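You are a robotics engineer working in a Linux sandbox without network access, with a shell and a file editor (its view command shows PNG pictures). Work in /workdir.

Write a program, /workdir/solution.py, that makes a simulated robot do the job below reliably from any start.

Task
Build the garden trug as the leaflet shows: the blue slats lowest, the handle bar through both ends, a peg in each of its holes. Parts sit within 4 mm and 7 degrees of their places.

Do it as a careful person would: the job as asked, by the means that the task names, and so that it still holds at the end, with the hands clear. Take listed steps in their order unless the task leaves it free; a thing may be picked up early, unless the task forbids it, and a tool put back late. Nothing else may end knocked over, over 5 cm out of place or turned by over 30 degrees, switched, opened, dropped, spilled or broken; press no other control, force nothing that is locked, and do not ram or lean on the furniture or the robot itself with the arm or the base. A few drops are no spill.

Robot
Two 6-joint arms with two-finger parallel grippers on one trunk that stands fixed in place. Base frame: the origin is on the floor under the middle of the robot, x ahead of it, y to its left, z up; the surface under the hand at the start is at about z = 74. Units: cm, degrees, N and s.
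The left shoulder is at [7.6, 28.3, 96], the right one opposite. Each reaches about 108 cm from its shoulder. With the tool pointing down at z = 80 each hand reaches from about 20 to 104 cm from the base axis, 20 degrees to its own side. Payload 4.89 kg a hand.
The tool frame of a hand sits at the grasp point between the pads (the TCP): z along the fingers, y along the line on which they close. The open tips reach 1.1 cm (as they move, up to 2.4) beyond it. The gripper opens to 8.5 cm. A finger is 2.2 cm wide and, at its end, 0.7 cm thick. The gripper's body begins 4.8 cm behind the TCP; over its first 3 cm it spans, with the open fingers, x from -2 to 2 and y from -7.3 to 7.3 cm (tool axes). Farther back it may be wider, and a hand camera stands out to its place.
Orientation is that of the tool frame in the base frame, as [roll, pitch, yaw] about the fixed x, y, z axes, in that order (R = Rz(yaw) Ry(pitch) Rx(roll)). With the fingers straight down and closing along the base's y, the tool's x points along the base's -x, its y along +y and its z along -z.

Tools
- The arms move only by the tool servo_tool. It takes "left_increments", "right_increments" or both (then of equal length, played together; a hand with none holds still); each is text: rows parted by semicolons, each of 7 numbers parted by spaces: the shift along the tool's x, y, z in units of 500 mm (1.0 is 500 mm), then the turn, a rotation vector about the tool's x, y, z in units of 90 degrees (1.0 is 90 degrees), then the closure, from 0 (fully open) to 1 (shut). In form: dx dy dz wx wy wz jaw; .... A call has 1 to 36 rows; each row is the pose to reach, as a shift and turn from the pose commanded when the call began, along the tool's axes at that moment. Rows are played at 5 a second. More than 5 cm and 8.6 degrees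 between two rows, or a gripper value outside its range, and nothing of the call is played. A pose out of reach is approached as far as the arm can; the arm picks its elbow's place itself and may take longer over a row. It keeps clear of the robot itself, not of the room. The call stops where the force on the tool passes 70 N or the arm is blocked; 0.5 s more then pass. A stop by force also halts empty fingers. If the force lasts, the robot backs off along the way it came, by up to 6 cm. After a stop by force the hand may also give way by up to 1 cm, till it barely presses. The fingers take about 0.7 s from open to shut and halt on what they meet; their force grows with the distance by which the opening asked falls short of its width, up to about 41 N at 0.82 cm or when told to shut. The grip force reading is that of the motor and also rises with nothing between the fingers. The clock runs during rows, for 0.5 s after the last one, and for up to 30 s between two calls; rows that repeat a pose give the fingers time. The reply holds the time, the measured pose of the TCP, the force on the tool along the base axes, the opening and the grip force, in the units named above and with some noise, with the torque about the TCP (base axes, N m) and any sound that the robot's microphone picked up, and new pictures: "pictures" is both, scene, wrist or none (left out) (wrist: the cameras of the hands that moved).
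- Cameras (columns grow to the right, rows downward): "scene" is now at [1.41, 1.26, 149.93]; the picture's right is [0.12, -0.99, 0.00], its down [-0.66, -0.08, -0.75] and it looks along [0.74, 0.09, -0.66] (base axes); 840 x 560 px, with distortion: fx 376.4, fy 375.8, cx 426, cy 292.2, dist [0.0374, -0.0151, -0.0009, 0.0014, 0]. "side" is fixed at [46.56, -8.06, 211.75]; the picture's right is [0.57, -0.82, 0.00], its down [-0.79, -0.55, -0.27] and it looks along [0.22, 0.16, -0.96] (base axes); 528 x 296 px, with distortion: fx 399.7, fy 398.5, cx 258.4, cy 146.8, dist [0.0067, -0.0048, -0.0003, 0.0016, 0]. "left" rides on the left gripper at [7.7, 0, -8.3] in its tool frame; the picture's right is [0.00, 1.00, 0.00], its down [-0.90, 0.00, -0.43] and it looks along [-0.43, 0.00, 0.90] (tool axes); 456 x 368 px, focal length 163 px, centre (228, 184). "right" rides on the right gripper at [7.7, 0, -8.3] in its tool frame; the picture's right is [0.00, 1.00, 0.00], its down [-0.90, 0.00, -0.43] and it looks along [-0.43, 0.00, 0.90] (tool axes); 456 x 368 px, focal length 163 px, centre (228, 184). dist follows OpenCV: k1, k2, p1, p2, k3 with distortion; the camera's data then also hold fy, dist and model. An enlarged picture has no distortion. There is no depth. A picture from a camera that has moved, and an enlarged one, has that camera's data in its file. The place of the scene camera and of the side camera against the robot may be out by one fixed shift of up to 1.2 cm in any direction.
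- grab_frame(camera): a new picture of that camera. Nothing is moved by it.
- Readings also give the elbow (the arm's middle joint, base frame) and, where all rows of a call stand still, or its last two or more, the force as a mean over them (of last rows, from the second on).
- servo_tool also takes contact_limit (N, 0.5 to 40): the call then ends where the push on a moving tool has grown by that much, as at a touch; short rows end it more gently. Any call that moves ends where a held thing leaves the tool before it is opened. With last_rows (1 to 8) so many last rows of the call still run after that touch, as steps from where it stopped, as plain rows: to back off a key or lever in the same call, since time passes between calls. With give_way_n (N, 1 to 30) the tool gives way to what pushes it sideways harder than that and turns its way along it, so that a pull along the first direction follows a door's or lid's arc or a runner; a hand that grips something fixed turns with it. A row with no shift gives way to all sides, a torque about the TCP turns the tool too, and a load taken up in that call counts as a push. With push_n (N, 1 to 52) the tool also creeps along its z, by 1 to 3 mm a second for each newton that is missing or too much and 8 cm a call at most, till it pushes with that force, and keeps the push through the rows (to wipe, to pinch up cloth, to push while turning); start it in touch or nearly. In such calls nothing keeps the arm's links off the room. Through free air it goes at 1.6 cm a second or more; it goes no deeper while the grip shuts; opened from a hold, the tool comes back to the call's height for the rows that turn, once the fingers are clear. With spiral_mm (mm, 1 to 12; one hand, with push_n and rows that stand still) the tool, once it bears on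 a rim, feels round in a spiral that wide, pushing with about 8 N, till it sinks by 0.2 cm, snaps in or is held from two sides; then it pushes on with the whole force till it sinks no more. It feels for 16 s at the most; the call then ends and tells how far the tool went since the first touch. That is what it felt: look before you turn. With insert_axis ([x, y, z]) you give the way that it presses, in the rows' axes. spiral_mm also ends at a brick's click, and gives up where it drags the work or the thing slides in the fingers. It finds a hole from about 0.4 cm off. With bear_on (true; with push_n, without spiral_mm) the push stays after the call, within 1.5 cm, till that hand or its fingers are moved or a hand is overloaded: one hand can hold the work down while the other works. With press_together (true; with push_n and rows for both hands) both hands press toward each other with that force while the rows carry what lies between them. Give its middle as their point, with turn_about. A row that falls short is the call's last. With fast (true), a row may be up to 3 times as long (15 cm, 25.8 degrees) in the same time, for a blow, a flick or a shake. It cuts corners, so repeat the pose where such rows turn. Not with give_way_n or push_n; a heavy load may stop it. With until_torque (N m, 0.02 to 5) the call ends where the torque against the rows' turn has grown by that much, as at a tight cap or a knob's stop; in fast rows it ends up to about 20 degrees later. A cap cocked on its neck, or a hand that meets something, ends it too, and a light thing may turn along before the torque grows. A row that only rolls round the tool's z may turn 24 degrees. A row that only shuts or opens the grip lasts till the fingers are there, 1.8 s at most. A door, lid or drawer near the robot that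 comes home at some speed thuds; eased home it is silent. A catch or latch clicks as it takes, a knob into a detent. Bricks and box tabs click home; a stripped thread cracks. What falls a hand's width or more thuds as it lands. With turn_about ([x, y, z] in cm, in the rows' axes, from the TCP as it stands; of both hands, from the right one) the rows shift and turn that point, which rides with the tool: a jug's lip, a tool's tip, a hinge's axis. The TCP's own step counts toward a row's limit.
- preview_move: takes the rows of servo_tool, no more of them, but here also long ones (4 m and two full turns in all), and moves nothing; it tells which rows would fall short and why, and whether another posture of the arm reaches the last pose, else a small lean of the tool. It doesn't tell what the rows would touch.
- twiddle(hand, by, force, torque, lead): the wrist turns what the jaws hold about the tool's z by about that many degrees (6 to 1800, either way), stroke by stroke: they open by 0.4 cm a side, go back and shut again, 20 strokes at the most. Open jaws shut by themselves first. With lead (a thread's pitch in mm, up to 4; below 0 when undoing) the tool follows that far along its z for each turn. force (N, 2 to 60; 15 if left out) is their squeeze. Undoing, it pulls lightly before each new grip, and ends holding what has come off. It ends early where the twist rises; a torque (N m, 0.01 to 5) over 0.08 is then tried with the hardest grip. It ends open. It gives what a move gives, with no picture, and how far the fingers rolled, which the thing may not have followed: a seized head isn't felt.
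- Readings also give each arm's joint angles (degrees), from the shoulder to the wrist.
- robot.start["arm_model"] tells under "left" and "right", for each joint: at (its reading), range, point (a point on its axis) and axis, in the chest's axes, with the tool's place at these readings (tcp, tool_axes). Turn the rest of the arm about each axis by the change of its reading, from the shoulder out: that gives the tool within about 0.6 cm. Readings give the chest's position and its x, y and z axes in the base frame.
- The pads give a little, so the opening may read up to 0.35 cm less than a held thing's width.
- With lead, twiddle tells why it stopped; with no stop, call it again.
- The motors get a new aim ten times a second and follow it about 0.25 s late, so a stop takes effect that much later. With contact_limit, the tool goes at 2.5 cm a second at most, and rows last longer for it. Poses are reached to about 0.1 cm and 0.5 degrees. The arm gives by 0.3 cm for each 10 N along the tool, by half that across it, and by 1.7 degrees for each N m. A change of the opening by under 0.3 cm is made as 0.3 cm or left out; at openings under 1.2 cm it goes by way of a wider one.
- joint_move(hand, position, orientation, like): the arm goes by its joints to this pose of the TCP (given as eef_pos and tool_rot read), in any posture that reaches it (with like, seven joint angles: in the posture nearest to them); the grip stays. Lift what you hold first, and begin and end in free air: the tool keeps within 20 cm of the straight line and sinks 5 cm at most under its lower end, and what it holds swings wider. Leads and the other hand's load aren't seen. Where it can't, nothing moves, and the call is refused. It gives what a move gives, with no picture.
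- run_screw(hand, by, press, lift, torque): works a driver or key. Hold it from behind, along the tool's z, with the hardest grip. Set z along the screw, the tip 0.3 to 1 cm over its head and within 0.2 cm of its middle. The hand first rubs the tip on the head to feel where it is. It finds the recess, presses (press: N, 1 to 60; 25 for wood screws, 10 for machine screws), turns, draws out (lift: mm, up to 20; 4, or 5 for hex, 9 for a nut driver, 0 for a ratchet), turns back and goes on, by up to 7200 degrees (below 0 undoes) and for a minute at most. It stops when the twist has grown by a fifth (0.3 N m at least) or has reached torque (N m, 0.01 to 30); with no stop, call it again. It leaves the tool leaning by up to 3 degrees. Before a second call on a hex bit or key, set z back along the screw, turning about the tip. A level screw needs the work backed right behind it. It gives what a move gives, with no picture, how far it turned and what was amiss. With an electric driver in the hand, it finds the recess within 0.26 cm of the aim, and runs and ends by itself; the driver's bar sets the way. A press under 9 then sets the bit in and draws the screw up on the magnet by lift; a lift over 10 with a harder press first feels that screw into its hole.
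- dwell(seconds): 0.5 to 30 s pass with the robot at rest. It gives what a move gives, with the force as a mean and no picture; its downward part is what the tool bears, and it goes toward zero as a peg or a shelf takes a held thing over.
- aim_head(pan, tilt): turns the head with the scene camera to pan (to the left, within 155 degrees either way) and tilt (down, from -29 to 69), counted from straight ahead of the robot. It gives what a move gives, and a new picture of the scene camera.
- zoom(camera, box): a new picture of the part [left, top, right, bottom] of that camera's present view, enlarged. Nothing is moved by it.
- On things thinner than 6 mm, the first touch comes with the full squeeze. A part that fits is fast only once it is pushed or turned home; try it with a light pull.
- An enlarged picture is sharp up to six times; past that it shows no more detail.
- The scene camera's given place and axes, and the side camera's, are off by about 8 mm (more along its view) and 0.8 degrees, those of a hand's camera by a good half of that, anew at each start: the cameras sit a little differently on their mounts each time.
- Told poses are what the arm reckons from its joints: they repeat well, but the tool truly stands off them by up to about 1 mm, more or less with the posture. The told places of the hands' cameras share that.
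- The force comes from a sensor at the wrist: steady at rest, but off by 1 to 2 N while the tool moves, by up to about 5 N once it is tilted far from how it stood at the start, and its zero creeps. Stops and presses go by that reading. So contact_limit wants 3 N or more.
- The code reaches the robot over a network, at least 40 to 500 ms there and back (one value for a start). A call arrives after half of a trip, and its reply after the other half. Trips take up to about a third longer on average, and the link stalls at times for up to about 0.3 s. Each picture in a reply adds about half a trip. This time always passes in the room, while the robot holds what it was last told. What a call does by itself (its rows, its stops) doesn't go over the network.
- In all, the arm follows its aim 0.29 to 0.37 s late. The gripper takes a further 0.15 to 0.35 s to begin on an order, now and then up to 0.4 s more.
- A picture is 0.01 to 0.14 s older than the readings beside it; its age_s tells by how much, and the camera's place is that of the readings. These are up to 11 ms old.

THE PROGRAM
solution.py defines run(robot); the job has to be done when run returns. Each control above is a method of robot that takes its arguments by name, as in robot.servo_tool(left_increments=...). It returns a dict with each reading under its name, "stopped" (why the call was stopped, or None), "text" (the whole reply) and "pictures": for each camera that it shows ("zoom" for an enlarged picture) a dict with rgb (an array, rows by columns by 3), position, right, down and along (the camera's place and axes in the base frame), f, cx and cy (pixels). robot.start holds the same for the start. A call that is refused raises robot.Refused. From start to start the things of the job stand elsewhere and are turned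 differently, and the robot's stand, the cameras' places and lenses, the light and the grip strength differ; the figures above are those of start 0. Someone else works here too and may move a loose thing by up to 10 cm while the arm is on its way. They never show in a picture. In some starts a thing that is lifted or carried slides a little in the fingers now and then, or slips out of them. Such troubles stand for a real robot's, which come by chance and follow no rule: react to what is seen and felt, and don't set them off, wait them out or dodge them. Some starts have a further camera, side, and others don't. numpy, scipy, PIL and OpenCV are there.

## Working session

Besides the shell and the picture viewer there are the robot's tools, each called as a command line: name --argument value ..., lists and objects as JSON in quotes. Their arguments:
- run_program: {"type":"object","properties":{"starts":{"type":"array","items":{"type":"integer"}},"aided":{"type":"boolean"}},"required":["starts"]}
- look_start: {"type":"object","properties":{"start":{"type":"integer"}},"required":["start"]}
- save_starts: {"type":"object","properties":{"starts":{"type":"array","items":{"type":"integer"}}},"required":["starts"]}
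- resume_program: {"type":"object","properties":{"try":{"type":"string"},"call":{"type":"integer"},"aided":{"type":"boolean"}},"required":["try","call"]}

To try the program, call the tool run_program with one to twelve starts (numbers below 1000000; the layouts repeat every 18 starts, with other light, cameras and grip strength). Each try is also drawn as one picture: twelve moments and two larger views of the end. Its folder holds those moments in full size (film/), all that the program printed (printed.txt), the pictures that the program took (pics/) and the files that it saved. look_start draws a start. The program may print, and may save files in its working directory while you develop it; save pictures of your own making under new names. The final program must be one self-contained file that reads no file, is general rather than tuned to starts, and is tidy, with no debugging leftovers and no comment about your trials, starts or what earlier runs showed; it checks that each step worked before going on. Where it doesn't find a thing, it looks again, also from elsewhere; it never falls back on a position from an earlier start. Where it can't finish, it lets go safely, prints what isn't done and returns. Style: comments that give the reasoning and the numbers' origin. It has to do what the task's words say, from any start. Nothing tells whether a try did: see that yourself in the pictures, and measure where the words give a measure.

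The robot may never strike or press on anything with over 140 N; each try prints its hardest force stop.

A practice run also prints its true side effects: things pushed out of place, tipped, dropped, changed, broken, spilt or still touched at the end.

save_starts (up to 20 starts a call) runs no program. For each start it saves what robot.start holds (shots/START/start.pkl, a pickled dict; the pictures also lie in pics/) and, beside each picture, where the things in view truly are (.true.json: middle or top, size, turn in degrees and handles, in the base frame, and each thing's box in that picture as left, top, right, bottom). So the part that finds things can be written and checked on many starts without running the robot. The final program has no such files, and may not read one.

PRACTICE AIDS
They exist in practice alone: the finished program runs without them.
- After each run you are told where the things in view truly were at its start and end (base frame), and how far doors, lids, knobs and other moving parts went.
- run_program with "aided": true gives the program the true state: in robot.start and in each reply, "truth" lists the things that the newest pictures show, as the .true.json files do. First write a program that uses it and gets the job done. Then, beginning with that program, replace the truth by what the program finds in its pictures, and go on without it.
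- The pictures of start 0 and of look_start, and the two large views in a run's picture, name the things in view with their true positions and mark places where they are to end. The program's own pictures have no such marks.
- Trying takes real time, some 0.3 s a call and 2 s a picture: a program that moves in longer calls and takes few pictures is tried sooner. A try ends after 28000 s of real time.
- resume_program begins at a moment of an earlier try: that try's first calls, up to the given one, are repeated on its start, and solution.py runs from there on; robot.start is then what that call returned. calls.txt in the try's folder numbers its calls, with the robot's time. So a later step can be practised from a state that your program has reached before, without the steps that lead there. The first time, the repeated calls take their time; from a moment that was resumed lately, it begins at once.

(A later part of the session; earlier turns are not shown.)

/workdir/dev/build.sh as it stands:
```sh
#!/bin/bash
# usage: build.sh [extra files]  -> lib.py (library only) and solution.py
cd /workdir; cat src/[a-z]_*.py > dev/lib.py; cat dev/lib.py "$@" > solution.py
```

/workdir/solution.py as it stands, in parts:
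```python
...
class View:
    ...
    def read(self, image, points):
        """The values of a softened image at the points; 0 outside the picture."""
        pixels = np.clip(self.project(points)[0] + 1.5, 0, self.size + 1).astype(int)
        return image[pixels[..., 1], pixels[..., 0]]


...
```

```bash
cd /workdir; cat src/a_geometry.py
```

```text
"""Build the garden trug: blue slats, plain slats, handle bar, pegs, in the leaflet's order.

The fits are tight (under 1 mm of play) and the frame is loose and light, so it slides away
before the wrist sensor feels much. The work is therefore guided by sight: wire models of the
parts are fitted to the edges in enlarged pictures. The same fit first calibrates the cameras,
with the frame as the gauge, and later measures each held part against its place, just before
it goes in. Force only guards the last centimetres.

Units are cm, degrees and N. A pose is a 4 x 4 matrix in the base frame.
"""
import functools
import itertools

import cv2
import numpy as np
from scipy.ndimage import gaussian_filter1d, label
from scipy.sparse.csgraph import dijkstra
from scipy.spatial import ConvexHull
from scipy.spatial.transform import Rotation

HANDS = ("left", "right")
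UP = np.array([0.0, 0.0, 1.0])


class Trouble(Exception):
    """A step did not work out; the message says what was seen or felt."""

    def __init__(self, message, weight=1):
        super().__init__(message)
        self.weight = weight


# --------------------------------------------------------------------------------------------
# Poses
# --------------------------------------------------------------------------------------------

def pose(axes=np.eye(3), place=(0, 0, 0)):
    T = np.eye(4)
    T[:3, :3], T[:3, 3] = axes, place
    return T


def shift(x=0.0, y=0.0, z=0.0):
    return pose(place=(x, y, z))


def turn(axis, degrees):
    i, j = {"x": (1, 2), "y": (2, 0), "z": (0, 1)}[axis]
    T = np.eye(4)
    T[i, i] = T[j, j] = np.cos(np.radians(degrees))
    T[j, i] = np.sin(np.radians(degrees))
    T[i, j] = -T[j, i]
    return T


def inv(T):
    return pose(T[:3, :3].T, -T[:3, :3].T @ T[:3, 3])


def rigid(T):
    """The pose rid of the rounding errors that long chains of products blow up."""
    return pose(Rotation.from_matrix(T[:3, :3]).as_matrix(), T[:3, 3])


def put(T, points):
    return np.asarray(points, float) @ T[:3, :3].T + T[:3, 3]


def twist(six):
    """The pose of a shift and a rotation vector (degrees)."""
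    return pose(Rotation.from_rotvec(six[3:], degrees=True).as_matrix(), six[:3])


def between(A, B):
    """The shift and rotation vector, along A's axes, that lead from A to B."""
    D = inv(A) @ B
    return np.r_[D[:3, 3], Rotation.from_matrix(D[:3, :3]).as_rotvec(degrees=True)]


def apart(A, B):
    """Distance and angle between two poses."""
    six = between(A, B)
    return norm(six[:3]), norm(six[3:])


def norm(vectors):
    return np.linalg.norm(vectors, axis=-1)


def unit(vectors):
    return vectors / np.maximum(norm(vectors), 1e-9)[..., None]


def dot(a, b):
    return (a * b).sum(-1)


def heading(T):
    return np.degrees(np.arctan2(T[1, 0], T[0, 0]))


def raised(T, height):
    return shift(z=height) @ T


def swing(start, end):
    """The shortest turn that takes one direction to another."""
    axis = np.cross(start, end)
    return twist(np.r_[0, 0, 0, unit(axis) * np.degrees(np.arctan2(norm(axis), start @ end))])


def spanned(x, y):
    """The attitude with this x axis, and its y axis as near to that y as can be."""
    z = unit(np.cross(x, y))
    return pose(np.c_[unit(x), np.cross(z, unit(x)), z])


# --------------------------------------------------------------------------------------------
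# Shapes
# --------------------------------------------------------------------------------------------

def box(xs, ys, zs):
    return np.array(list(itertools.product(xs, ys, zs)), float)


def ring(radius, z, x=0.0, count=16):
    angles = np.arange(count) * 2 * np.pi / count
    return np.c_[x + radius * np.cos(angles), radius * np.sin(angles), np.full(count, z)]


class Shape:
    """A union of convex pieces, each given by its corners, less holes, each given by two rims.

    Points strewn along its edges serve to match it with pictures and to test for collisions.
    `turns` leave the shape as it is; `grain` is the pitch of the grid on which it is sought.
    """

    def __init__(self, pieces, colour=None, holes=(), step=0.4, turns=(), grain=0.8):
        self.pieces, self.colour, self.grain = pieces, colour, grain
        self.turns = [np.eye(4), *turns]
        self.corners = np.vstack(pieces)
        self.middle = (self.corners.min(0) + self.corners.max(0)) / 2
        self.half = self.corners.max(0) - self.middle
        self.radius, self.lengthwise = norm(self.corners - self.middle).max(), self.half.argmax()
        planes, edges = [], []
        for corners in pieces:
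            hull = ConvexHull(corners)
            planes.append(np.unique(hull.equations.round(5), axis=0))
            for k, m in itertools.product(range(len(hull.simplices)), range(3)):
                other = hull.neighbors[k, m]
                faces = hull.equations[[k, other], :3]
                if other > k and faces[0] @ faces[1] < 0.9995:
                    edges.append((*corners[np.delete(hull.simplices[k], m)], *faces, 0))
        for rim, far_rim in (rims[::order] for rims in holes for order in (1, -1)):
            face = unit(rim[0] - far_rim[0])
            edges += [(a, b, face, face, 1) for a, b in zip(rim, np.roll(rim, 1, 0))]
        self.holes = [ConvexHull(np.vstack(rims)).equations for rims in holes]
        self.planes = np.vstack(planes)
        self.firsts = np.cumsum([0] + [len(p) for p in planes[:-1]])
        rows = []
        for a, b, face_a, face_b, is_rim in edges:
            count = max(int(norm(b - a) / step + 0.6), is_rim)
            rows += [(*(a + (b - a) * (k + 0.5) / count), *unit(b - a), *face_a, *face_b, is_rim)
                     for k in range(count)]
        rows = np.array(rows)
        # Where two pieces meet, a face lies against the neighbour and its edges do not show.
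        for face, other in ((slice(6, 9), slice(9, 12)), (slice(9, 12), slice(6, 9))):
            n, m = rows[:, face], rows[:, other]
            probe = rows[:, :3] + 0.05 * n - 0.1 * (m - n * dot(m, n)[:, None])
            rows = rows[self.distance(probe) > 0]
        self.points, self.along, self.face_a, self.face_b = np.split(rows[:, :12], 4, axis=1)
        self.is_rim = rows[:, 12] > 0
        # For collisions, one point in each 6 mm cube is enough.
        probes = np.vstack([self.corners, self.points])
        self.probes = probes[np.unique(np.floor(probes / 0.6), axis=0, return_index=True)[1]]

    def distance(self, points):
        """Signed distance of the points from the surface; a little short near edges."""
        heights = points @ self.planes[:, :3].T + self.planes[:, 3]
        distance = np.maximum.reduceat(heights, self.firsts, axis=1).min(1)
        for hole in self.holes if (distance < 0).any() else ():
            distance = np.maximum(distance, -(points @ hole[:, :3].T + hole[:, 3]).max(1))
        return distance

    def hides(self, points, eye):
        """Whether the line from each point to the eye passes through a piece."""
        near = points @ self.planes[:, :3].T + self.planes[:, 3]
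        far = self.planes[:, :3] @ eye + self.planes[:, 3]
        cut = near / np.where(near == far, 1e-9, near - far)
        enter = np.where(near > 0, np.where(far > 0, 2.0, cut), 0.0)
        leave = np.where((near <= 0) & (far > 0), cut, 1.0)
        return (np.maximum.reduceat(enter, self.firsts, axis=1)
                < np.minimum.reduceat(leave, self.firsts, axis=1)).any(1)

    def edges_seen(self, eye, inner=True):
        """Indices of the edge points that show from the eye: those of the silhouette and, with
        inner, also the outlines within it, the rims and the square creases."""
        sight = unit(eye - self.points)
        a, b = dot(sight, self.face_a), dot(sight, self.face_b)
        shown = a * b < 0
        if inner:
            sharp = self.is_rim | (dot(self.face_a, self.face_b) < 0.3)
            shown |= sharp & (np.minimum(a, b) > 0.15)
        index = np.flatnonzero(shown)
        lifted = self.points[index] + 0.02 * (self.face_a[index] + self.face_b[index])
        if not inner:
            # Nothing of the shape may lie behind the edge either.
            lifted = 2 * (self.points[index] + 0.1 * self.outward(index, eye)) - eye
        return index[~self.hides(lifted, eye)]

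    def outward(self, index, eye):
        """The direction away from the shape at these edge points, square to the line of sight."""
        out = unit(np.cross(self.along[index], eye - self.points[index]))
        return out * np.sign(dot(out, self.face_a[index] + self.face_b[index]))[:, None]

    def flanks(self, eye, count=90):
        """Pairs of points just inside and just outside the silhouette, as seen from the eye,
        with weights by which the short ends of a long shape count for more."""
        index = self.edges_seen(eye, inner=False)
        index = index[::max(1, len(index) // count)]
        points, out = self.points[index], self.outward(index, eye)
        # Colours blur over about 3 mm.
        inner, outer = points - max(0.35, 0.45 * self.grain) * out, points + self.grain * out
        keep = self.hides(2 * inner - eye, eye) & ~self.hides(2 * outer - eye, eye)
        alike = (np.maximum(out[keep] @ out[keep].T, 0) ** 8).sum(1)
        return inner[keep], outer[keep], alike ** -0.5


# The parts' sizes, as measured in close pictures of the hand cameras (to about 0.3 mm).
# Frame: x along its length, y across, z up from its underside.
WALL_IN, WALL_OUT, WALL_TOP = 10.8, 12.0, 18.0
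FLOOR, RAIL_TOP, GROOVE_Y = 1.2, 8.8, 4.7
WINDOW_Z, WINDOW_HALF = 15.0, 1.07
# Slat, bar and peg have their origin in the middle; x is the length of slat and bar.
SLAT_HALF = (10.7, 0.45, 1.9)
BAR_HALF, BAR_SIDE, BORE_X = 15.2, 1.0, 12.95
PEG_HALF, PEG_NECK, HEAD_RADIUS, SHANK_RADIUS = 2.5, 0.3, 0.8, 0.39
RACK_FLOOR, RACK_TOP = 0.6, 1.8
HALF_TURNS = [turn(axis, 180) for axis in "xyz"]


def frame_shape():
    pieces, windows = [box((-WALL_IN, WALL_IN), (-5.96, 5.96), (0, FLOOR))], []
    square = WINDOW_HALF * np.array([(0, -1, -1), (0, 1, -1), (0, 1, 1), (0, -1, 1)])
    for end in (-1, 1):
        # An end wall is 12 wide up to z = 9.6 and tapers to 5.2; its edges have a 1.5 mm bevel.
        layers = ((WALL_IN, 0.15), (WALL_IN + 0.15, 0), (WALL_OUT - 0.15, 0), (WALL_OUT, 0.15))
        pieces.append(np.array([(end * x, side * y, z) for x, cut in layers for side in (-1, 1)
                                for y, z in ((5.97 - cut, cut), (5.97 - cut, 9.6 - 0.2 * cut),
                                             (2.6 - 0.65 * cut, WALL_TOP - cut))]))
        # Two rails, 1 deep and chamfered at the top, make each groove.
        for side, (back, face) in itertools.product((-1, 1), ((3.4, 4.17), (5.98, 5.23))):
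            section = ((back, FLOOR), (face, FLOOR), (face, RAIL_TOP - 0.2),
                       (face + 0.16 * np.sign(back - face), RAIL_TOP), (back, RAIL_TOP))
            pieces.append(np.array([(end * x, side * y, z) for x in (9.8, WALL_IN)
                                    for y, z in section]))
        windows.append([square + (end * x, 0, WINDOW_Z) for x in (WALL_IN, WALL_OUT)])
    return Shape(pieces, "wood", windows, turns=[turn("z", 180)], grain=1.2)


def slat_shape(colour, bevel=0.08):
    # The saw marks make the faces look 0.2 mm thinner than they grip.
    half = np.array(SLAT_HALF) - (0, 0.02, 0)
    slabs = [box(*[(-h, h) for h in half - bevel * (1 - axis)]) for axis in np.eye(3)]
    return Shape([np.vstack(slabs)], colour, step=0.25, turns=HALF_TURNS)


def bar_shape():
    # Both tips taper by 2.8 mm over the last 4 mm. The bores' edge lies 1.2 mm down a countersink.
    body = box((0.4 - BAR_HALF, BAR_HALF - 0.4), (-BAR_SIDE, BAR_SIDE), (-BAR_SIDE, BAR_SIDE))
    tips = box((-BAR_HALF, BAR_HALF), (-0.72, 0.72), (-0.72, 0.72))
    bores = [[ring(0.46, side * (BAR_SIDE - 0.01), end * BORE_X, 12) for side in (-1, 1)]
             for end in (-1, 1)]
    return Shape([np.vstack([body, tips])], "wood", bores, step=0.3, turns=HALF_TURNS)


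def peg_shape():
    head = np.vstack([ring(0.68, PEG_HALF), ring(HEAD_RADIUS, PEG_HALF - 0.12),
                      ring(HEAD_RADIUS, PEG_NECK + 0.05), ring(0.75, PEG_NECK)])
    shank = np.vstack([ring(SHANK_RADIUS, PEG_NECK), ring(SHANK_RADIUS, 0.25 - PEG_HALF),
                       ring(0.27, -PEG_HALF)])
    return Shape([head, shank], "red", step=0.15, grain=0.4)


FRAME, BAR, PEG = frame_shape(), bar_shape(), peg_shape()
BLUE_SLAT, PLAIN_SLAT = slat_shape("blue"), slat_shape("wood")
# A fallen slat's dark side is easily taken for its shadow, which falsifies its roll by about 15
# degrees. Without the bevels the model's creases count as edges too, and they settle that.
CREASED = {shape: slat_shape(shape.colour, bevel=0.0) for shape in (BLUE_SLAT, PLAIN_SLAT)}
# Things that are only to be kept clear of: a slat's share of its rack, the block with two peg
# holes, and the leaflet, a 42 x 29.7 sheet that leans back by 27 degrees on a stand (its x runs
# along its lower edge, its y to the back).
RACK = Shape([box((-7, 7), (-0.5, 0.5), (0, RACK_FLOOR)), box((-7, 7), (0.5, 1.7), (0, RACK_TOP)),
              box((-7, 7), (-1.7, -0.5), (0, RACK_TOP))], "wood", step=1.0)
BLOCK = Shape([box((-4.6, 4.6), (-1.6, 1.6), (0, 3.4))], "wood", turns=[turn("z", 180)])
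SHEET = Shape([put(turn("x", -27), box((-21, 21), (0, 0.2), (0.1, 29.7)))], "white", step=0.8,
              grain=2.0)
LEAFLET = Shape([np.vstack([SHEET.corners, box((-21, 21), (19.3,), (0,))])], "white", step=2.0)


class Thing:
    """Something in the room, with the pose at which it is believed to be."""

    def __init__(self, name, shape, where):
        self.name, self.shape, self.pose = name, shape, where

    @property
    def middle(self):
        return put(self.pose, self.shape.middle)

    @property
    def corners(self):
        return put(self.pose, self.shape.corners)

    def distance(self, points):
        return self.shape.distance(put(inv(self.pose), points))

    def gap(self, other, most):
        """The distance to another thing, if less than most."""
        if norm(self.middle - other.middle) > self.shape.radius + other.shape.radius + most:
            return most
        for a, b in ((self, other), (other, self)):
            probes = put(inv(b.pose) @ a.pose, a.shape.probes)
            probes = probes[(abs(probes - b.shape.middle) < b.shape.half + max(most, 0)).all(1)]
            most = b.shape.distance(probes).min(initial=most)
        return most

    def hides(self, points, eye):
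        # Only lines that come within the bounding sphere need the full test.
        hidden = line_distance(self.middle, points, eye) < self.shape.radius
        if hidden.any():
            local = inv(self.pose)
            hidden[hidden] = self.shape.hides(put(local, points[hidden]), put(local, eye))
        return hidden


def line_distance(points, a, b):
    """Distance of the points from the line segments a-b (either may be one or many)."""
    share = np.clip(dot(points - a, b - a) / np.maximum(dot(b - a, b - a), 1e-9), 0, 1)
    return norm(points - a - share[..., None] * (b - a))
```

```bash
cd /workdir; cat src/c_vision.py
```

```text
# --------------------------------------------------------------------------------------------
# Seeing
# --------------------------------------------------------------------------------------------

# The stretch of table that the arms can work on: x from, x to, y from, y to.
AREA = (42.0, 125.0, -50.0, 72.0)
# How far a pose may be off, as shifts and turns: for a thing that stands square on the table,
# and for one that may lie any way.
RESTING = (2.0, 2.0, 0.04, 0.05, 0.05, 10.0)
FREE = (1.0, 1.0, 1.0, 10.0, 10.0, 10.0)


class Camera:
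    """What is learnt about a camera: how it sits on its mount, and how it renders the table."""

    def __init__(self, name):
        self.name, self.error, self.tint = name, np.eye(4), None


class Shot:
    """A camera at one place, with the parts of the robot that may stand in its way."""

    def __init__(self, camera, told, stances, own=()):
        self.camera, self.told = camera, told
        self.solids = [*own, *(solid for stance in stances for solid in stance.hand)]
        # The caps of the joints stand out of the links' model by up to 1.5 cm.
        self.links = [(a, b, radius + 1.5) for stance in stances for a, b, radius in stance.links]
        self.error = np.eye(4)

    @property
    def pose(self):
        return self.told @ self.camera.error @ self.error

    def hides(self, points, things=()):
        eye, hidden = self.pose[:3, 3], np.zeros(len(points), bool)
        for thing in (*self.solids, *things):
            hidden |= thing.hides(points, eye)
        for a, b, radius in self.links:
            beads = np.linspace(a, b, int(norm(b - a) / 3) + 2)
            hidden |= line_distance(beads[:, None], points, eye).min(0) < radius
        return hidden


class View:
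    """One picture, free of distortion."""

    def __init__(self, shot, picture):
        self.shot, self.picture = shot, picture
        # The told centre counts from a pixel's corner, array indices from its middle.
        self.f, self.centre = picture["f"], np.array([picture["cx"], picture["cy"]]) - 0.5
        self.size = np.array(picture["rgb"].shape[1::-1])
        self.masks = None

    def rgb(self):
        return self.picture["rgb"].astype(np.float32)

    def project(self, points):
        local = put(inv(self.shot.pose), points)
        depth = local[..., 2]
        return self.centre + self.f * local[..., :2] / np.maximum(depth, 0.5)[..., None], depth

    def contains(self, pixels, depth, border=5):
        return (depth > 2) & ((pixels > border) & (pixels < self.size - 1 - border)).all(-1)

    def shows(self, points, things=()):
        return self.contains(*self.project(points)) & ~self.shot.hides(points, things)

    def on_plane(self, pixels, height):
        """Where the rays through the pixels meet a level plane (nan if they do not)."""
        T = self.shot.pose
        rays = np.c_[(pixels - self.centre) / self.f, np.ones(len(pixels))] @ T[:3, :3].T
        return T[:3, 3] + rays * ((height - T[2, 3]) / np.where(rays[:, 2] < -0.05, rays[:, 2],
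                                                                np.nan))[:, None]

    def chroma(self):
        """Log ratios of red and of blue to green, which shading leaves alone, and the green."""
        red, green, blue = np.moveaxis(cv2.GaussianBlur(self.rgb, (0, 0), 0.8) + 3, 2, 0)
        return np.log(red / green), np.log(blue / green), green

    def learn_tint(self, table):
        """Take the commonest colour of the work area as the table's."""
        pixels = np.mgrid[0:self.size[0]:4, 0:self.size[1]:4].reshape(2, -1).T
        points = self.on_plane(pixels, table)
        keep = in_area(points, 10)
        pixels = pixels[keep][~self.shot.hides(points[keep])]
        values = np.stack(self.chroma(), -1)[pixels[:, 1], pixels[:, 0]]
        # The green paint is less red than anything else that covers much of the picture.
        values = values[(values[:, 0] < np.percentile(values[:, 0], 65)) & (values[:, 2] > 40)]
        tint = np.median(values, axis=0)
        for _ in range(3):
            tint = np.median(values[norm(values[:, :2] - tint[:2]) < 0.1], axis=0)
        self.shot.camera.tint = tint

    def mask(self, colour):
        """Which pixels have that colour. Colours count from the table's: that takes out the
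        camera's cast. The limits lie midway between the clusters that the materials form."""
        if self.masks is None:
            red, blue, light = self.chroma()
            tint = self.shot.camera.tint
            red, blue = red - tint[0], blue - tint[1]
            table = np.hypot(red, blue) < 0.07
            light = light / (np.median(light[table]) if table.mean() > 0.1 else tint[2])
            masks = {"table": table & (light > 0.4), "red": red >= 0.6,
                     "wood": (red > 0.14) & (red < 0.6) & (red - blue > 0.12) & (light > 0.2),
                     "blue": (blue - red > 0.16) & (blue > 0.13) & (light > 0.25),
                     "white": (abs(red - blue) < 0.13) & (red + blue > 0.13) & (light > 1.05),
                     "glare": (red > 0.08) & (red < 0.6) & (light > 1.2)}
            masks["parts"] = masks["wood"] | masks["blue"] | masks["red"]
            self.masks = {name: m.astype(np.float32) for name, m in masks.items()}
            # The leaflet's drawings and whatever stands before it leave gaps in its white.
            for patch in cv2.findContours(masks["white"].astype(np.uint8), cv2.RETR_EXTERNAL,
                                          cv2.CHAIN_APPROX_SIMPLE)[0]:
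                cv2.fillConvexPoly(self.masks["white"], cv2.convexHull(patch), 1.0)
        return self.masks[colour]

    def table_top(self, height):
        """The table as a slab: the hull of the largest patch of its colour."""
        paint = cv2.morphologyEx(self.mask("table"), cv2.MORPH_OPEN, np.ones((3, 3)))
        paint = cv2.morphologyEx(paint, cv2.MORPH_CLOSE, np.ones((7, 7))).astype(np.uint8)
        patch = max(cv2.findContours(paint, cv2.RETR_EXTERNAL, cv2.CHAIN_APPROX_SIMPLE)[0],
                    key=cv2.contourArea)
        corners = self.on_plane(cv2.approxPolyDP(cv2.convexHull(patch), 4, True)[:, 0], height)
        corners[:, 2] = 0
        return Thing("table", Shape([np.vstack([corners, corners - 3 * UP])], step=10),
                     shift(z=height))

    def cover(self, things, robot=False):
        """Which pixels the things, and if asked the robot, take up."""
        image = np.zeros(self.size[::-1], np.uint8)
        blobs = [put(thing.pose, piece) for thing in (*things, *(self.shot.solids if robot else ()))
                 for piece in thing.shape.pieces]
        ball = unit(box((-1, 0, 1), (-1, 0, 1), (-1, 0, 1)))
        for a, b, radius in self.shot.links if robot else ():
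            beads = np.linspace(a, b, 5)
            blobs += [np.vstack([p + radius * ball, q + radius * ball])
                      for p, q in zip(beads, beads[1:])]
        for blob in blobs:
            depth = self.project(blob)[1] - 1
            if (ahead := depth > 0).any():
                # What reaches behind the camera is cut off 1 cm before it.
                share = (depth[ahead, None] / (depth[ahead, None] - depth[~ahead]))[..., None]
                cuts = blob[ahead, None] * (1 - share) + blob[~ahead] * share
                pixels = self.project(np.vstack([blob[ahead], *cuts]))[0]
                cv2.fillConvexPoly(image, cv2.convexHull(pixels.astype(np.int32)), 1)
        return cv2.dilate(image, np.ones((3, 3))) > 0

    def evidence(self, colour, known, table):
        """1 where the colour shows unexplained, -1 where it does not, and 0 where that tells
        nothing: something known may be in the way, or wall and floor are the background."""
        # The leaflet stands behind everything else.
        image = np.where(self.cover([t for t in known if t.shape is not LEAFLET]), 0.0, -1.0)
        same = self.cover([thing for thing in known if colour in (thing.shape.colour, "parts")])
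        image[(self.mask(colour) > 0) & ~same] = 1.0
        if colour == "wood":
            # In full light, bare wood pales till it is as white as the leaflet.
            image[(self.mask("glare") > 0) & ~self.cover(known)] = 1.0
        image[self.cover((), robot=True) & ((image < 0) | (colour == "blue"))] = 0.0
        if colour != "white":
            image[(image > 0) & ~self.cover([table])] = 0.0
        return soft(image)

    def read(self, image, points):
        """The values of a softened image at the points; 0 outside the picture."""
        pixels = np.clip(self.project(points)[0] + 1.5, 0, self.size + 1).astype(int)
        return image[pixels[..., 1], pixels[..., 0]]


def soft(image):
    """The image blurred by a pixel, within a border of zeros."""
    return np.pad(cv2.GaussianBlur(image.astype(np.float32), (0, 0), 1.0), 1)


def in_area(points, margin=0.0):
    return ((points[..., 0] > AREA[0] + margin) & (points[..., 0] < AREA[1] - margin)
            & (points[..., 1] > AREA[2] + margin) & (points[..., 1] < AREA[3] - margin))


class Search:
    """Finds a shape by its colour: inside its outline the colour shows, just outside it not."""

    def __init__(self, shape, views, known, table, above=-10.0):
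        self.shape, self.views, self.known, self.table = shape, views, known, table
        self.evidence = [view.evidence(shape.colour, known, table) for view in views]
        # What is less than `above` over the table is left out: a rack may hide it.
        self.lowest = table.pose[2, 3] + above

    def scores(self, poses):
        """From -1 to 1 for each of the poses, which have to be near one another."""
        total, weight = np.zeros(len(poses)), 1e-9
        centre = poses[len(poses) // 2]
        for view, evidence in zip(self.views, self.evidence):
            *flanks, weights = self.shape.flanks(put(inv(centre), view.shot.pose[:3, 3]))
            weights = weights * (put(centre, flanks[0])[:, 2] > self.lowest)
            if not weights.any():
                continue
            weights /= weights.sum()
            inner, outer = (view.read(evidence, flank @ poses[:, :3, :3].swapaxes(1, 2)
                                      + poses[:, None, :3, 3]) for flank in flanks)
            total += np.minimum(inner, (inner - outer) / 2) @ weights
            weight += max(view.contains(*view.project(put(centre, flanks[0]))) @ weights, 0.25)
        return total / weight

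    def lack(self, T):
        """The share of the shape's outline at which nothing hides it, and yet what lies behind it
        shows: the table, or a known thing of another colour."""
        missing, shown, whole = 0.0, 0.0, 1e-9
        for view in self.views:
            inner, _, weights = self.shape.flanks(put(inv(T), view.shot.pose[:3, 3]))
            points, colour = put(T, inner), view.mask(self.shape.colour)
            behind = np.maximum(view.mask("table"), view.mask("parts") * view.cover(self.known))
            whole += weights.sum()
            # A point counts only if it would also show with the poses 2.5 mm off.
            for nudge in 0.25 * np.vstack([np.eye(3), -np.eye(3)]):
                weights = weights * view.shows(points + nudge, self.known)
            missing += weights @ (view.read(soft(behind > colour), points) > 0.7)
            shown += weights.sum()
        return missing / max(shown, whole / 10)

    def clouds(self, spot, half=24.0, pitch=0.4):
        """The clouds of points round the spot that could belong to the shape, the largest
        first: its colour shows there from at least two places, and is missing from hardly any."""
        grid = np.mgrid[-half:half:pitch, -half:half:pitch, pitch / 2:WALL_TOP + 4:pitch]
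        points = grid.reshape(3, -1).T + (*spot[:2], self.table.pose[2, 3])
        votes, leaflets = np.zeros(len(points)), [t for t in self.known if t.shape is LEAFLET]
        for view, evidence in zip(self.views, self.evidence):
            # The leaflet's drawings have the colours of the parts.
            seen = view.read(np.minimum(evidence, 1 - soft(view.cover(leaflets))), points)
            votes += (seen > 0.3) - 3.0 * (seen < -0.3)
        solid = votes >= 2
        for thing in self.known:
            solid[solid] = thing.distance(points[solid]) > (1.5 if thing in leaflets else 0)
        labels = label(solid.reshape(grid.shape[1:]), np.ones((3, 3, 3)))[0].ravel()
        sizes = np.bincount(labels[solid], votes[solid], 1)
        clouds = [points[labels == k] for k in np.argsort(-sizes)[:3] if sizes[k] > 30]
        # Where a part lies across a thing of its own colour, only its two ends stand out.
        return clouds + [np.vstack(pair) for pair in itertools.combinations(clouds, 2)
                         if norm(np.ptp(np.vstack(pair), axis=0)) < 2.3 * self.shape.radius]

    def poses_in(self, cloud):
        """(score, pose) for the shape laid along a cloud of points, the best first."""
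        middle = cloud.mean(0)
        axis = np.linalg.eigh(np.cov(cloud.T))[1][:, 2]
        if self.shape is PEG:
            level = [(np.cos(angle), np.sin(angle), 0) for angle in np.arange(8) * np.pi / 4]
            starts = [shift(*middle) @ swing(UP, np.array(head)) @ shift(z=-0.8)
                      for head in (axis, -axis, UP, (1e-3, 0, -1), *level)]
            spread = (0.4, 0.4, 0.5, 12, 12, 0)
        else:
            # If a stretch of it is hidden, either end of the cloud may be an end of the part.
            low, high = np.percentile((cloud - middle) @ axis, (1, 99))
            slides = {round(low + self.shape.half[0]), round(high - self.shape.half[0])}
            along = shift(*middle) @ spanned(axis, np.cross(UP, axis) + 1e-6)
            starts = [along @ shift(slide) @ turn("x", roll)
                      for slide in slides for roll in range(0, 180, 30)]
            spread = (1.2, 0.5, 0.5, 10, 3, 3)
        return sorted((self.climb(start, spread, start) for start in starts),
                      key=lambda entry: -entry[0])

    def climb(self, start, spread, handle=None, rounds=6, count=160):
        """The best (score, pose) near start, by shrinking clouds of trials. The spread counts
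        about the handle: if none is given, about the shape's middle along the base axes."""
        if handle is None:
            handle = shift(*put(start, self.shape.middle))
        random, spread = np.random.default_rng(0), np.array(spread, float)

        def poses(sixes):
            moves = np.tile(np.eye(4), (len(sixes), 1, 1))
            moves[:, :3, :3] = Rotation.from_rotvec(sixes[:, 3:], degrees=True).as_matrix()
            moves[:, :3, 3] = sixes[:, :3]
            return handle @ moves @ inv(handle) @ start

        best = np.zeros(6)
        for _ in range(rounds):
            trials = best + random.normal(size=(count, 6)) * spread
            trials[count // 2] = best
            elite = trials[np.argsort(-self.scores(poses(trials)))[:max(6, count // 40)]]
            options = np.array([elite.mean(0), elite[0]])
            best = options[np.argmax(self.scores(poses(options)) + (0.02, 0))]
            spread = 0.35 * spread + 0.55 * elite.std(0)
        return self.scores(poses(best[None]))[0], poses(best[None])[0]

    def sweep(self, height, headings, area=AREA, keep=4):
        """The best few (score, pose) for the shape upright, with its origin at that height over
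        the table, anywhere in the area."""
        pitch = self.shape.grain
        grid = np.mgrid[area[0]:area[1]:pitch, area[2]:area[3]:pitch].reshape(2, -1).T
        grid = np.c_[grid, np.zeros(len(grid))]
        grid = grid[self.table.distance(grid + self.table.middle * UP) < -1]
        # The middle of the shape's first piece has to show its colour somewhere.
        rest, key = raised(self.table.pose, height), self.shape.pieces[0].mean(0)
        key[2] = max(key[2], self.lowest + 0.8 - rest[2, 3])
        grid[:, 2] = put(rest, key)[2]
        seen = np.array([view.read(evidence, grid)
                         for view, evidence in zip(self.views, self.evidence)])
        seeds = grid[(seen.max(0) > 0.3) & (seen.mean(0) > -0.2)]
        for leaflet in (thing for thing in self.known if thing.shape is LEAFLET):
            seeds = seeds[~leaflet.hides(seeds, self.views[0].shot.pose[:3, 3])]
        cells, found = np.floor(seeds[:, 0] / 25) * 100 + np.floor(seeds[:, 1] / 20), []
        for cell, yaw in itertools.product(np.unique(cells), headings):
            turned = turn("z", yaw) @ rest
            poses = np.tile(turned, (np.sum(cells == cell), 1, 1))
            poses[:, :2, 3] += (seeds[cells == cell] - put(turned, key))[:, :2]
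            scores = self.scores(poses)
            found.append((scores.max(), poses[scores.argmax()]))
        found.sort(key=lambda entry: -entry[0])
        picks = []
        for _, T in found:
            if len(picks) < keep and all(differ(self.shape, T, P) > 3 * pitch for P in picks):
                picks.append(T)
        turning = np.degrees(0.6 * pitch / self.shape.radius)
        climbed = [self.climb(T, (pitch, pitch, 0, 0, 0, turning), None, 4, 80) for T in picks]
        return sorted(climbed, key=lambda entry: -entry[0])


def nearest_twin(shape, T, target):
    """Of the poses that look the same as T, the one that is turned least from the target."""
    if shape is PEG:
        across = put(inv(T), T[:3, 3] + target[:3, 0])
        return T @ turn("z", np.degrees(np.arctan2(across[1], across[0])))
    return max((T @ twin for twin in shape.turns), key=lambda P: np.sum(P[:3, :3] * target[:3, :3]))


def differ(shape, A, B):
    """How far any corner of the shape lies apart between two poses."""
    return norm(put(nearest_twin(shape, A, B), shape.corners) - put(B, shape.corners)).max()


def find_edges(view, thing, others, reach):
    """Look across each visible edge of the thing, within reach (cm), for a step in colour.

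    Returns how many edge points show and, for those with a step: the point in the thing's
    frame, the step's pixel, the edge's normal in the picture and the scatter to expect.
    """
    shape, eye = thing.shape, put(inv(thing.pose), view.shot.pose[:3, 3])
    # Inner edges lie close together and look alike: they are only of use in the fine stages.
    index = shape.edges_seen(eye, inner=reach < 0.25)
    outward = shape.face_a[index] + shape.face_b[index]
    shown = view.shows(put(thing.pose, shape.points[index] + 0.03 * outward), others)
    index, outward = index[shown], outward[shown]
    points = shape.points[index]
    pixels, depth = view.project(put(thing.pose, points))
    along = view.project(put(thing.pose, points + 0.01 * shape.along[index]))[0] - pixels
    # An edge seen end on has no direction in the picture.
    keep = norm(along) > 0.003 * view.f / depth
    index, outward, points, pixels, depth, along = (
        a[keep] for a in (index, outward, points, pixels, depth, unit(along)))
    if len(index) < 3:
        return 0, None
    normal = np.c_[-along[:, 1], along[:, 0]]
    pointing = dot(view.project(put(thing.pose, points + 0.01 * outward))[0] - pixels, normal)
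    normal[pointing < 0] *= -1
    scale = view.f / depth
    radius = np.clip(reach * scale, 1.6, 40)[:, None]
    offsets = np.arange(-2 * int(radius.max()) - 8, 2 * int(radius.max()) + 9) / 2

    def profile(image, sideways=0):
        spots = (pixels + sideways * along)[:, None] + normal[:, None] * offsets[:, None]
        return cv2.remap(image, spots.astype(np.float32), None, cv2.INTER_LINEAR,
                         borderMode=cv2.BORDER_REPLICATE)

    colours = np.mean([profile(view.rgb, sideways) for sideways in (-2, -1, 0, 1, 2)], axis=0)
    slope = 2 * norm(gaussian_filter1d(colours, 1.6, axis=1, order=1))
    peak = (slope >= np.roll(slope, 1, 1)) & (slope > np.roll(slope, -1, 1)) & (slope > 4)
    # On an outline, favour the step at which the thing's own colour ends.
    own = profile(view.mask(shape.colour))
    ending = np.roll(own, 4, 1) - np.roll(own, -4, 1)
    sight = eye - points
    outline = dot(sight, shape.face_a[index]) * dot(sight, shape.face_b[index]) < 0
    merit = (np.sqrt(slope) * peak * (abs(offsets) <= radius) * np.exp(-(offsets / radius) ** 2)
             * np.where(outline[:, None], 2.5 ** ending, 1))
    rows = np.flatnonzero(merit.max(1) > 0)
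    best = merit.argmax(1)[rows]
    a, b, c = (slope[rows, best + k] for k in (-1, 0, 1))
    found = offsets[best] + 0.25 * (a - c) / np.minimum(a - 2 * b + c, -1e-6)
    # Half a pixel of noise, and 0.25 mm by which the sawn edges stray from the model.
    return len(index), (points[rows], pixels[rows] + normal[rows] * found[:, None], normal[rows],
                        np.hypot(0.5, 0.025 * scale[rows]))


class Unknown:
    """A pose that a fit may change: an attribute of its owner, with a doubt about each of its
    six freedoms. These are taken about the handle, a frame that rides with the pose."""

    def __init__(self, owner, attribute, doubt, handle=None, expected=None):
        self.owner, self.attribute, self.doubt = owner, attribute, np.array(doubt, float)
        self.handle = np.eye(4) if handle is None else inv(self.value) @ handle
        self.expected = (self.value if expected is None else expected) @ self.handle

    @property
    def value(self):
        return getattr(self.owner, self.attribute)

    def offset(self):
        return between(self.expected, self.value @ self.handle)

    def change(self, six):
        moved = self.value @ self.handle @ twist(six) @ inv(self.handle)
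        setattr(self.owner, self.attribute, rigid(moved))


def loose(thing, doubt=RESTING, handle=None):
    """The thing's pose as an unknown; without a handle, about its middle along the base axes."""
    return Unknown(thing, "pose", doubt, shift(*thing.middle) if handle is None else handle)


def fit(views, things, unknowns, others, reaches=(0.5, 0.3, 0.18, 0.1)):
    """Change the unknowns (poses of things, errors of cameras and shots) until the things'
    edges lie on those in the views: robust Gauss-Newton steps, with a shrinking search.

    Returns for each thing the share of its visible edge points that found their edge.
    """
    slots = {id(u.owner): (u, slice(6 * k, 6 * k + 6)) for k, u in enumerate(unknowns)}
    prior = np.concatenate([u.doubt for u in unknowns]) ** -2
    for reach in reaches:
        shown, matches = {thing: 0 for thing in things}, []
        for view, thing in itertools.product(views, things):
            rest = [other for other in dict.fromkeys((*things, *others)) if other is not thing]
            count, match = find_edges(view, thing, rest, reach)
            shown[thing] += count
            if match:
                matches.append((view, thing, *match))
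        for _ in range(3):
            curvature = np.diag(prior)
            gradient = prior * np.concatenate([u.offset() for u in unknowns])
            hits = {thing: 0 for thing in things}
            for view, thing, points, pixels, normal, scatter in matches:
                world, T = put(thing.pose, points), view.shot.pose
                seen, depth = view.project(world)
                error = dot(seen - pixels, normal) / scatter
                hits[thing] += np.sum(abs(error) < 2)
                # How the error grows as a point moves, in base axes.
                pull = (np.c_[view.f * normal, -dot(seen - view.centre, normal)] @ T[:3, :3].T
                        / (depth * scatter)[:, None])
                jacobian = np.zeros((len(error), len(prior)))
                for owner, frame, sign in ((thing, thing.pose, 1), (view.shot, T, -1),
                                           (view.shot.camera, T @ inv(view.shot.error), -1)):
                    if id(owner) in slots:
                        unknown, slot = slots[id(owner)]
                        H = frame @ unknown.handle
                        local = pull @ H[:3, :3]
                        jacobian[:, slot] = sign * np.c_[
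                            local, np.radians(np.cross(put(inv(H), world), local))]
                # Neighbours on an edge err together: about six count as one measurement.
                weight = 1 / (1 + (error / max(1.0, 10 * reach)) ** 2) / 6
                curvature += jacobian.T @ (jacobian * weight[:, None])
                gradient += jacobian.T @ (weight * error)
            step = -np.linalg.solve(curvature, gradient)
            for unknown, slot in slots.values():
                unknown.change(step[slot])
    return {thing: hits[thing] / max(shown[thing], 10) for thing in things}
```

```bash
cd /workdir; dev/build.sh; awk 'length>100{print FILENAME": "FNR": "length}' solution.py; wc solution.py; python3 -c "import ast;ast.parse(open('solution.py').read())"; grep -n "open(\|pickle\|imwrite\|truth\|forced" solution.py; cp solution.py tmp/final_v1.py
```

```text
  2387  14972 119717 solution.py
```

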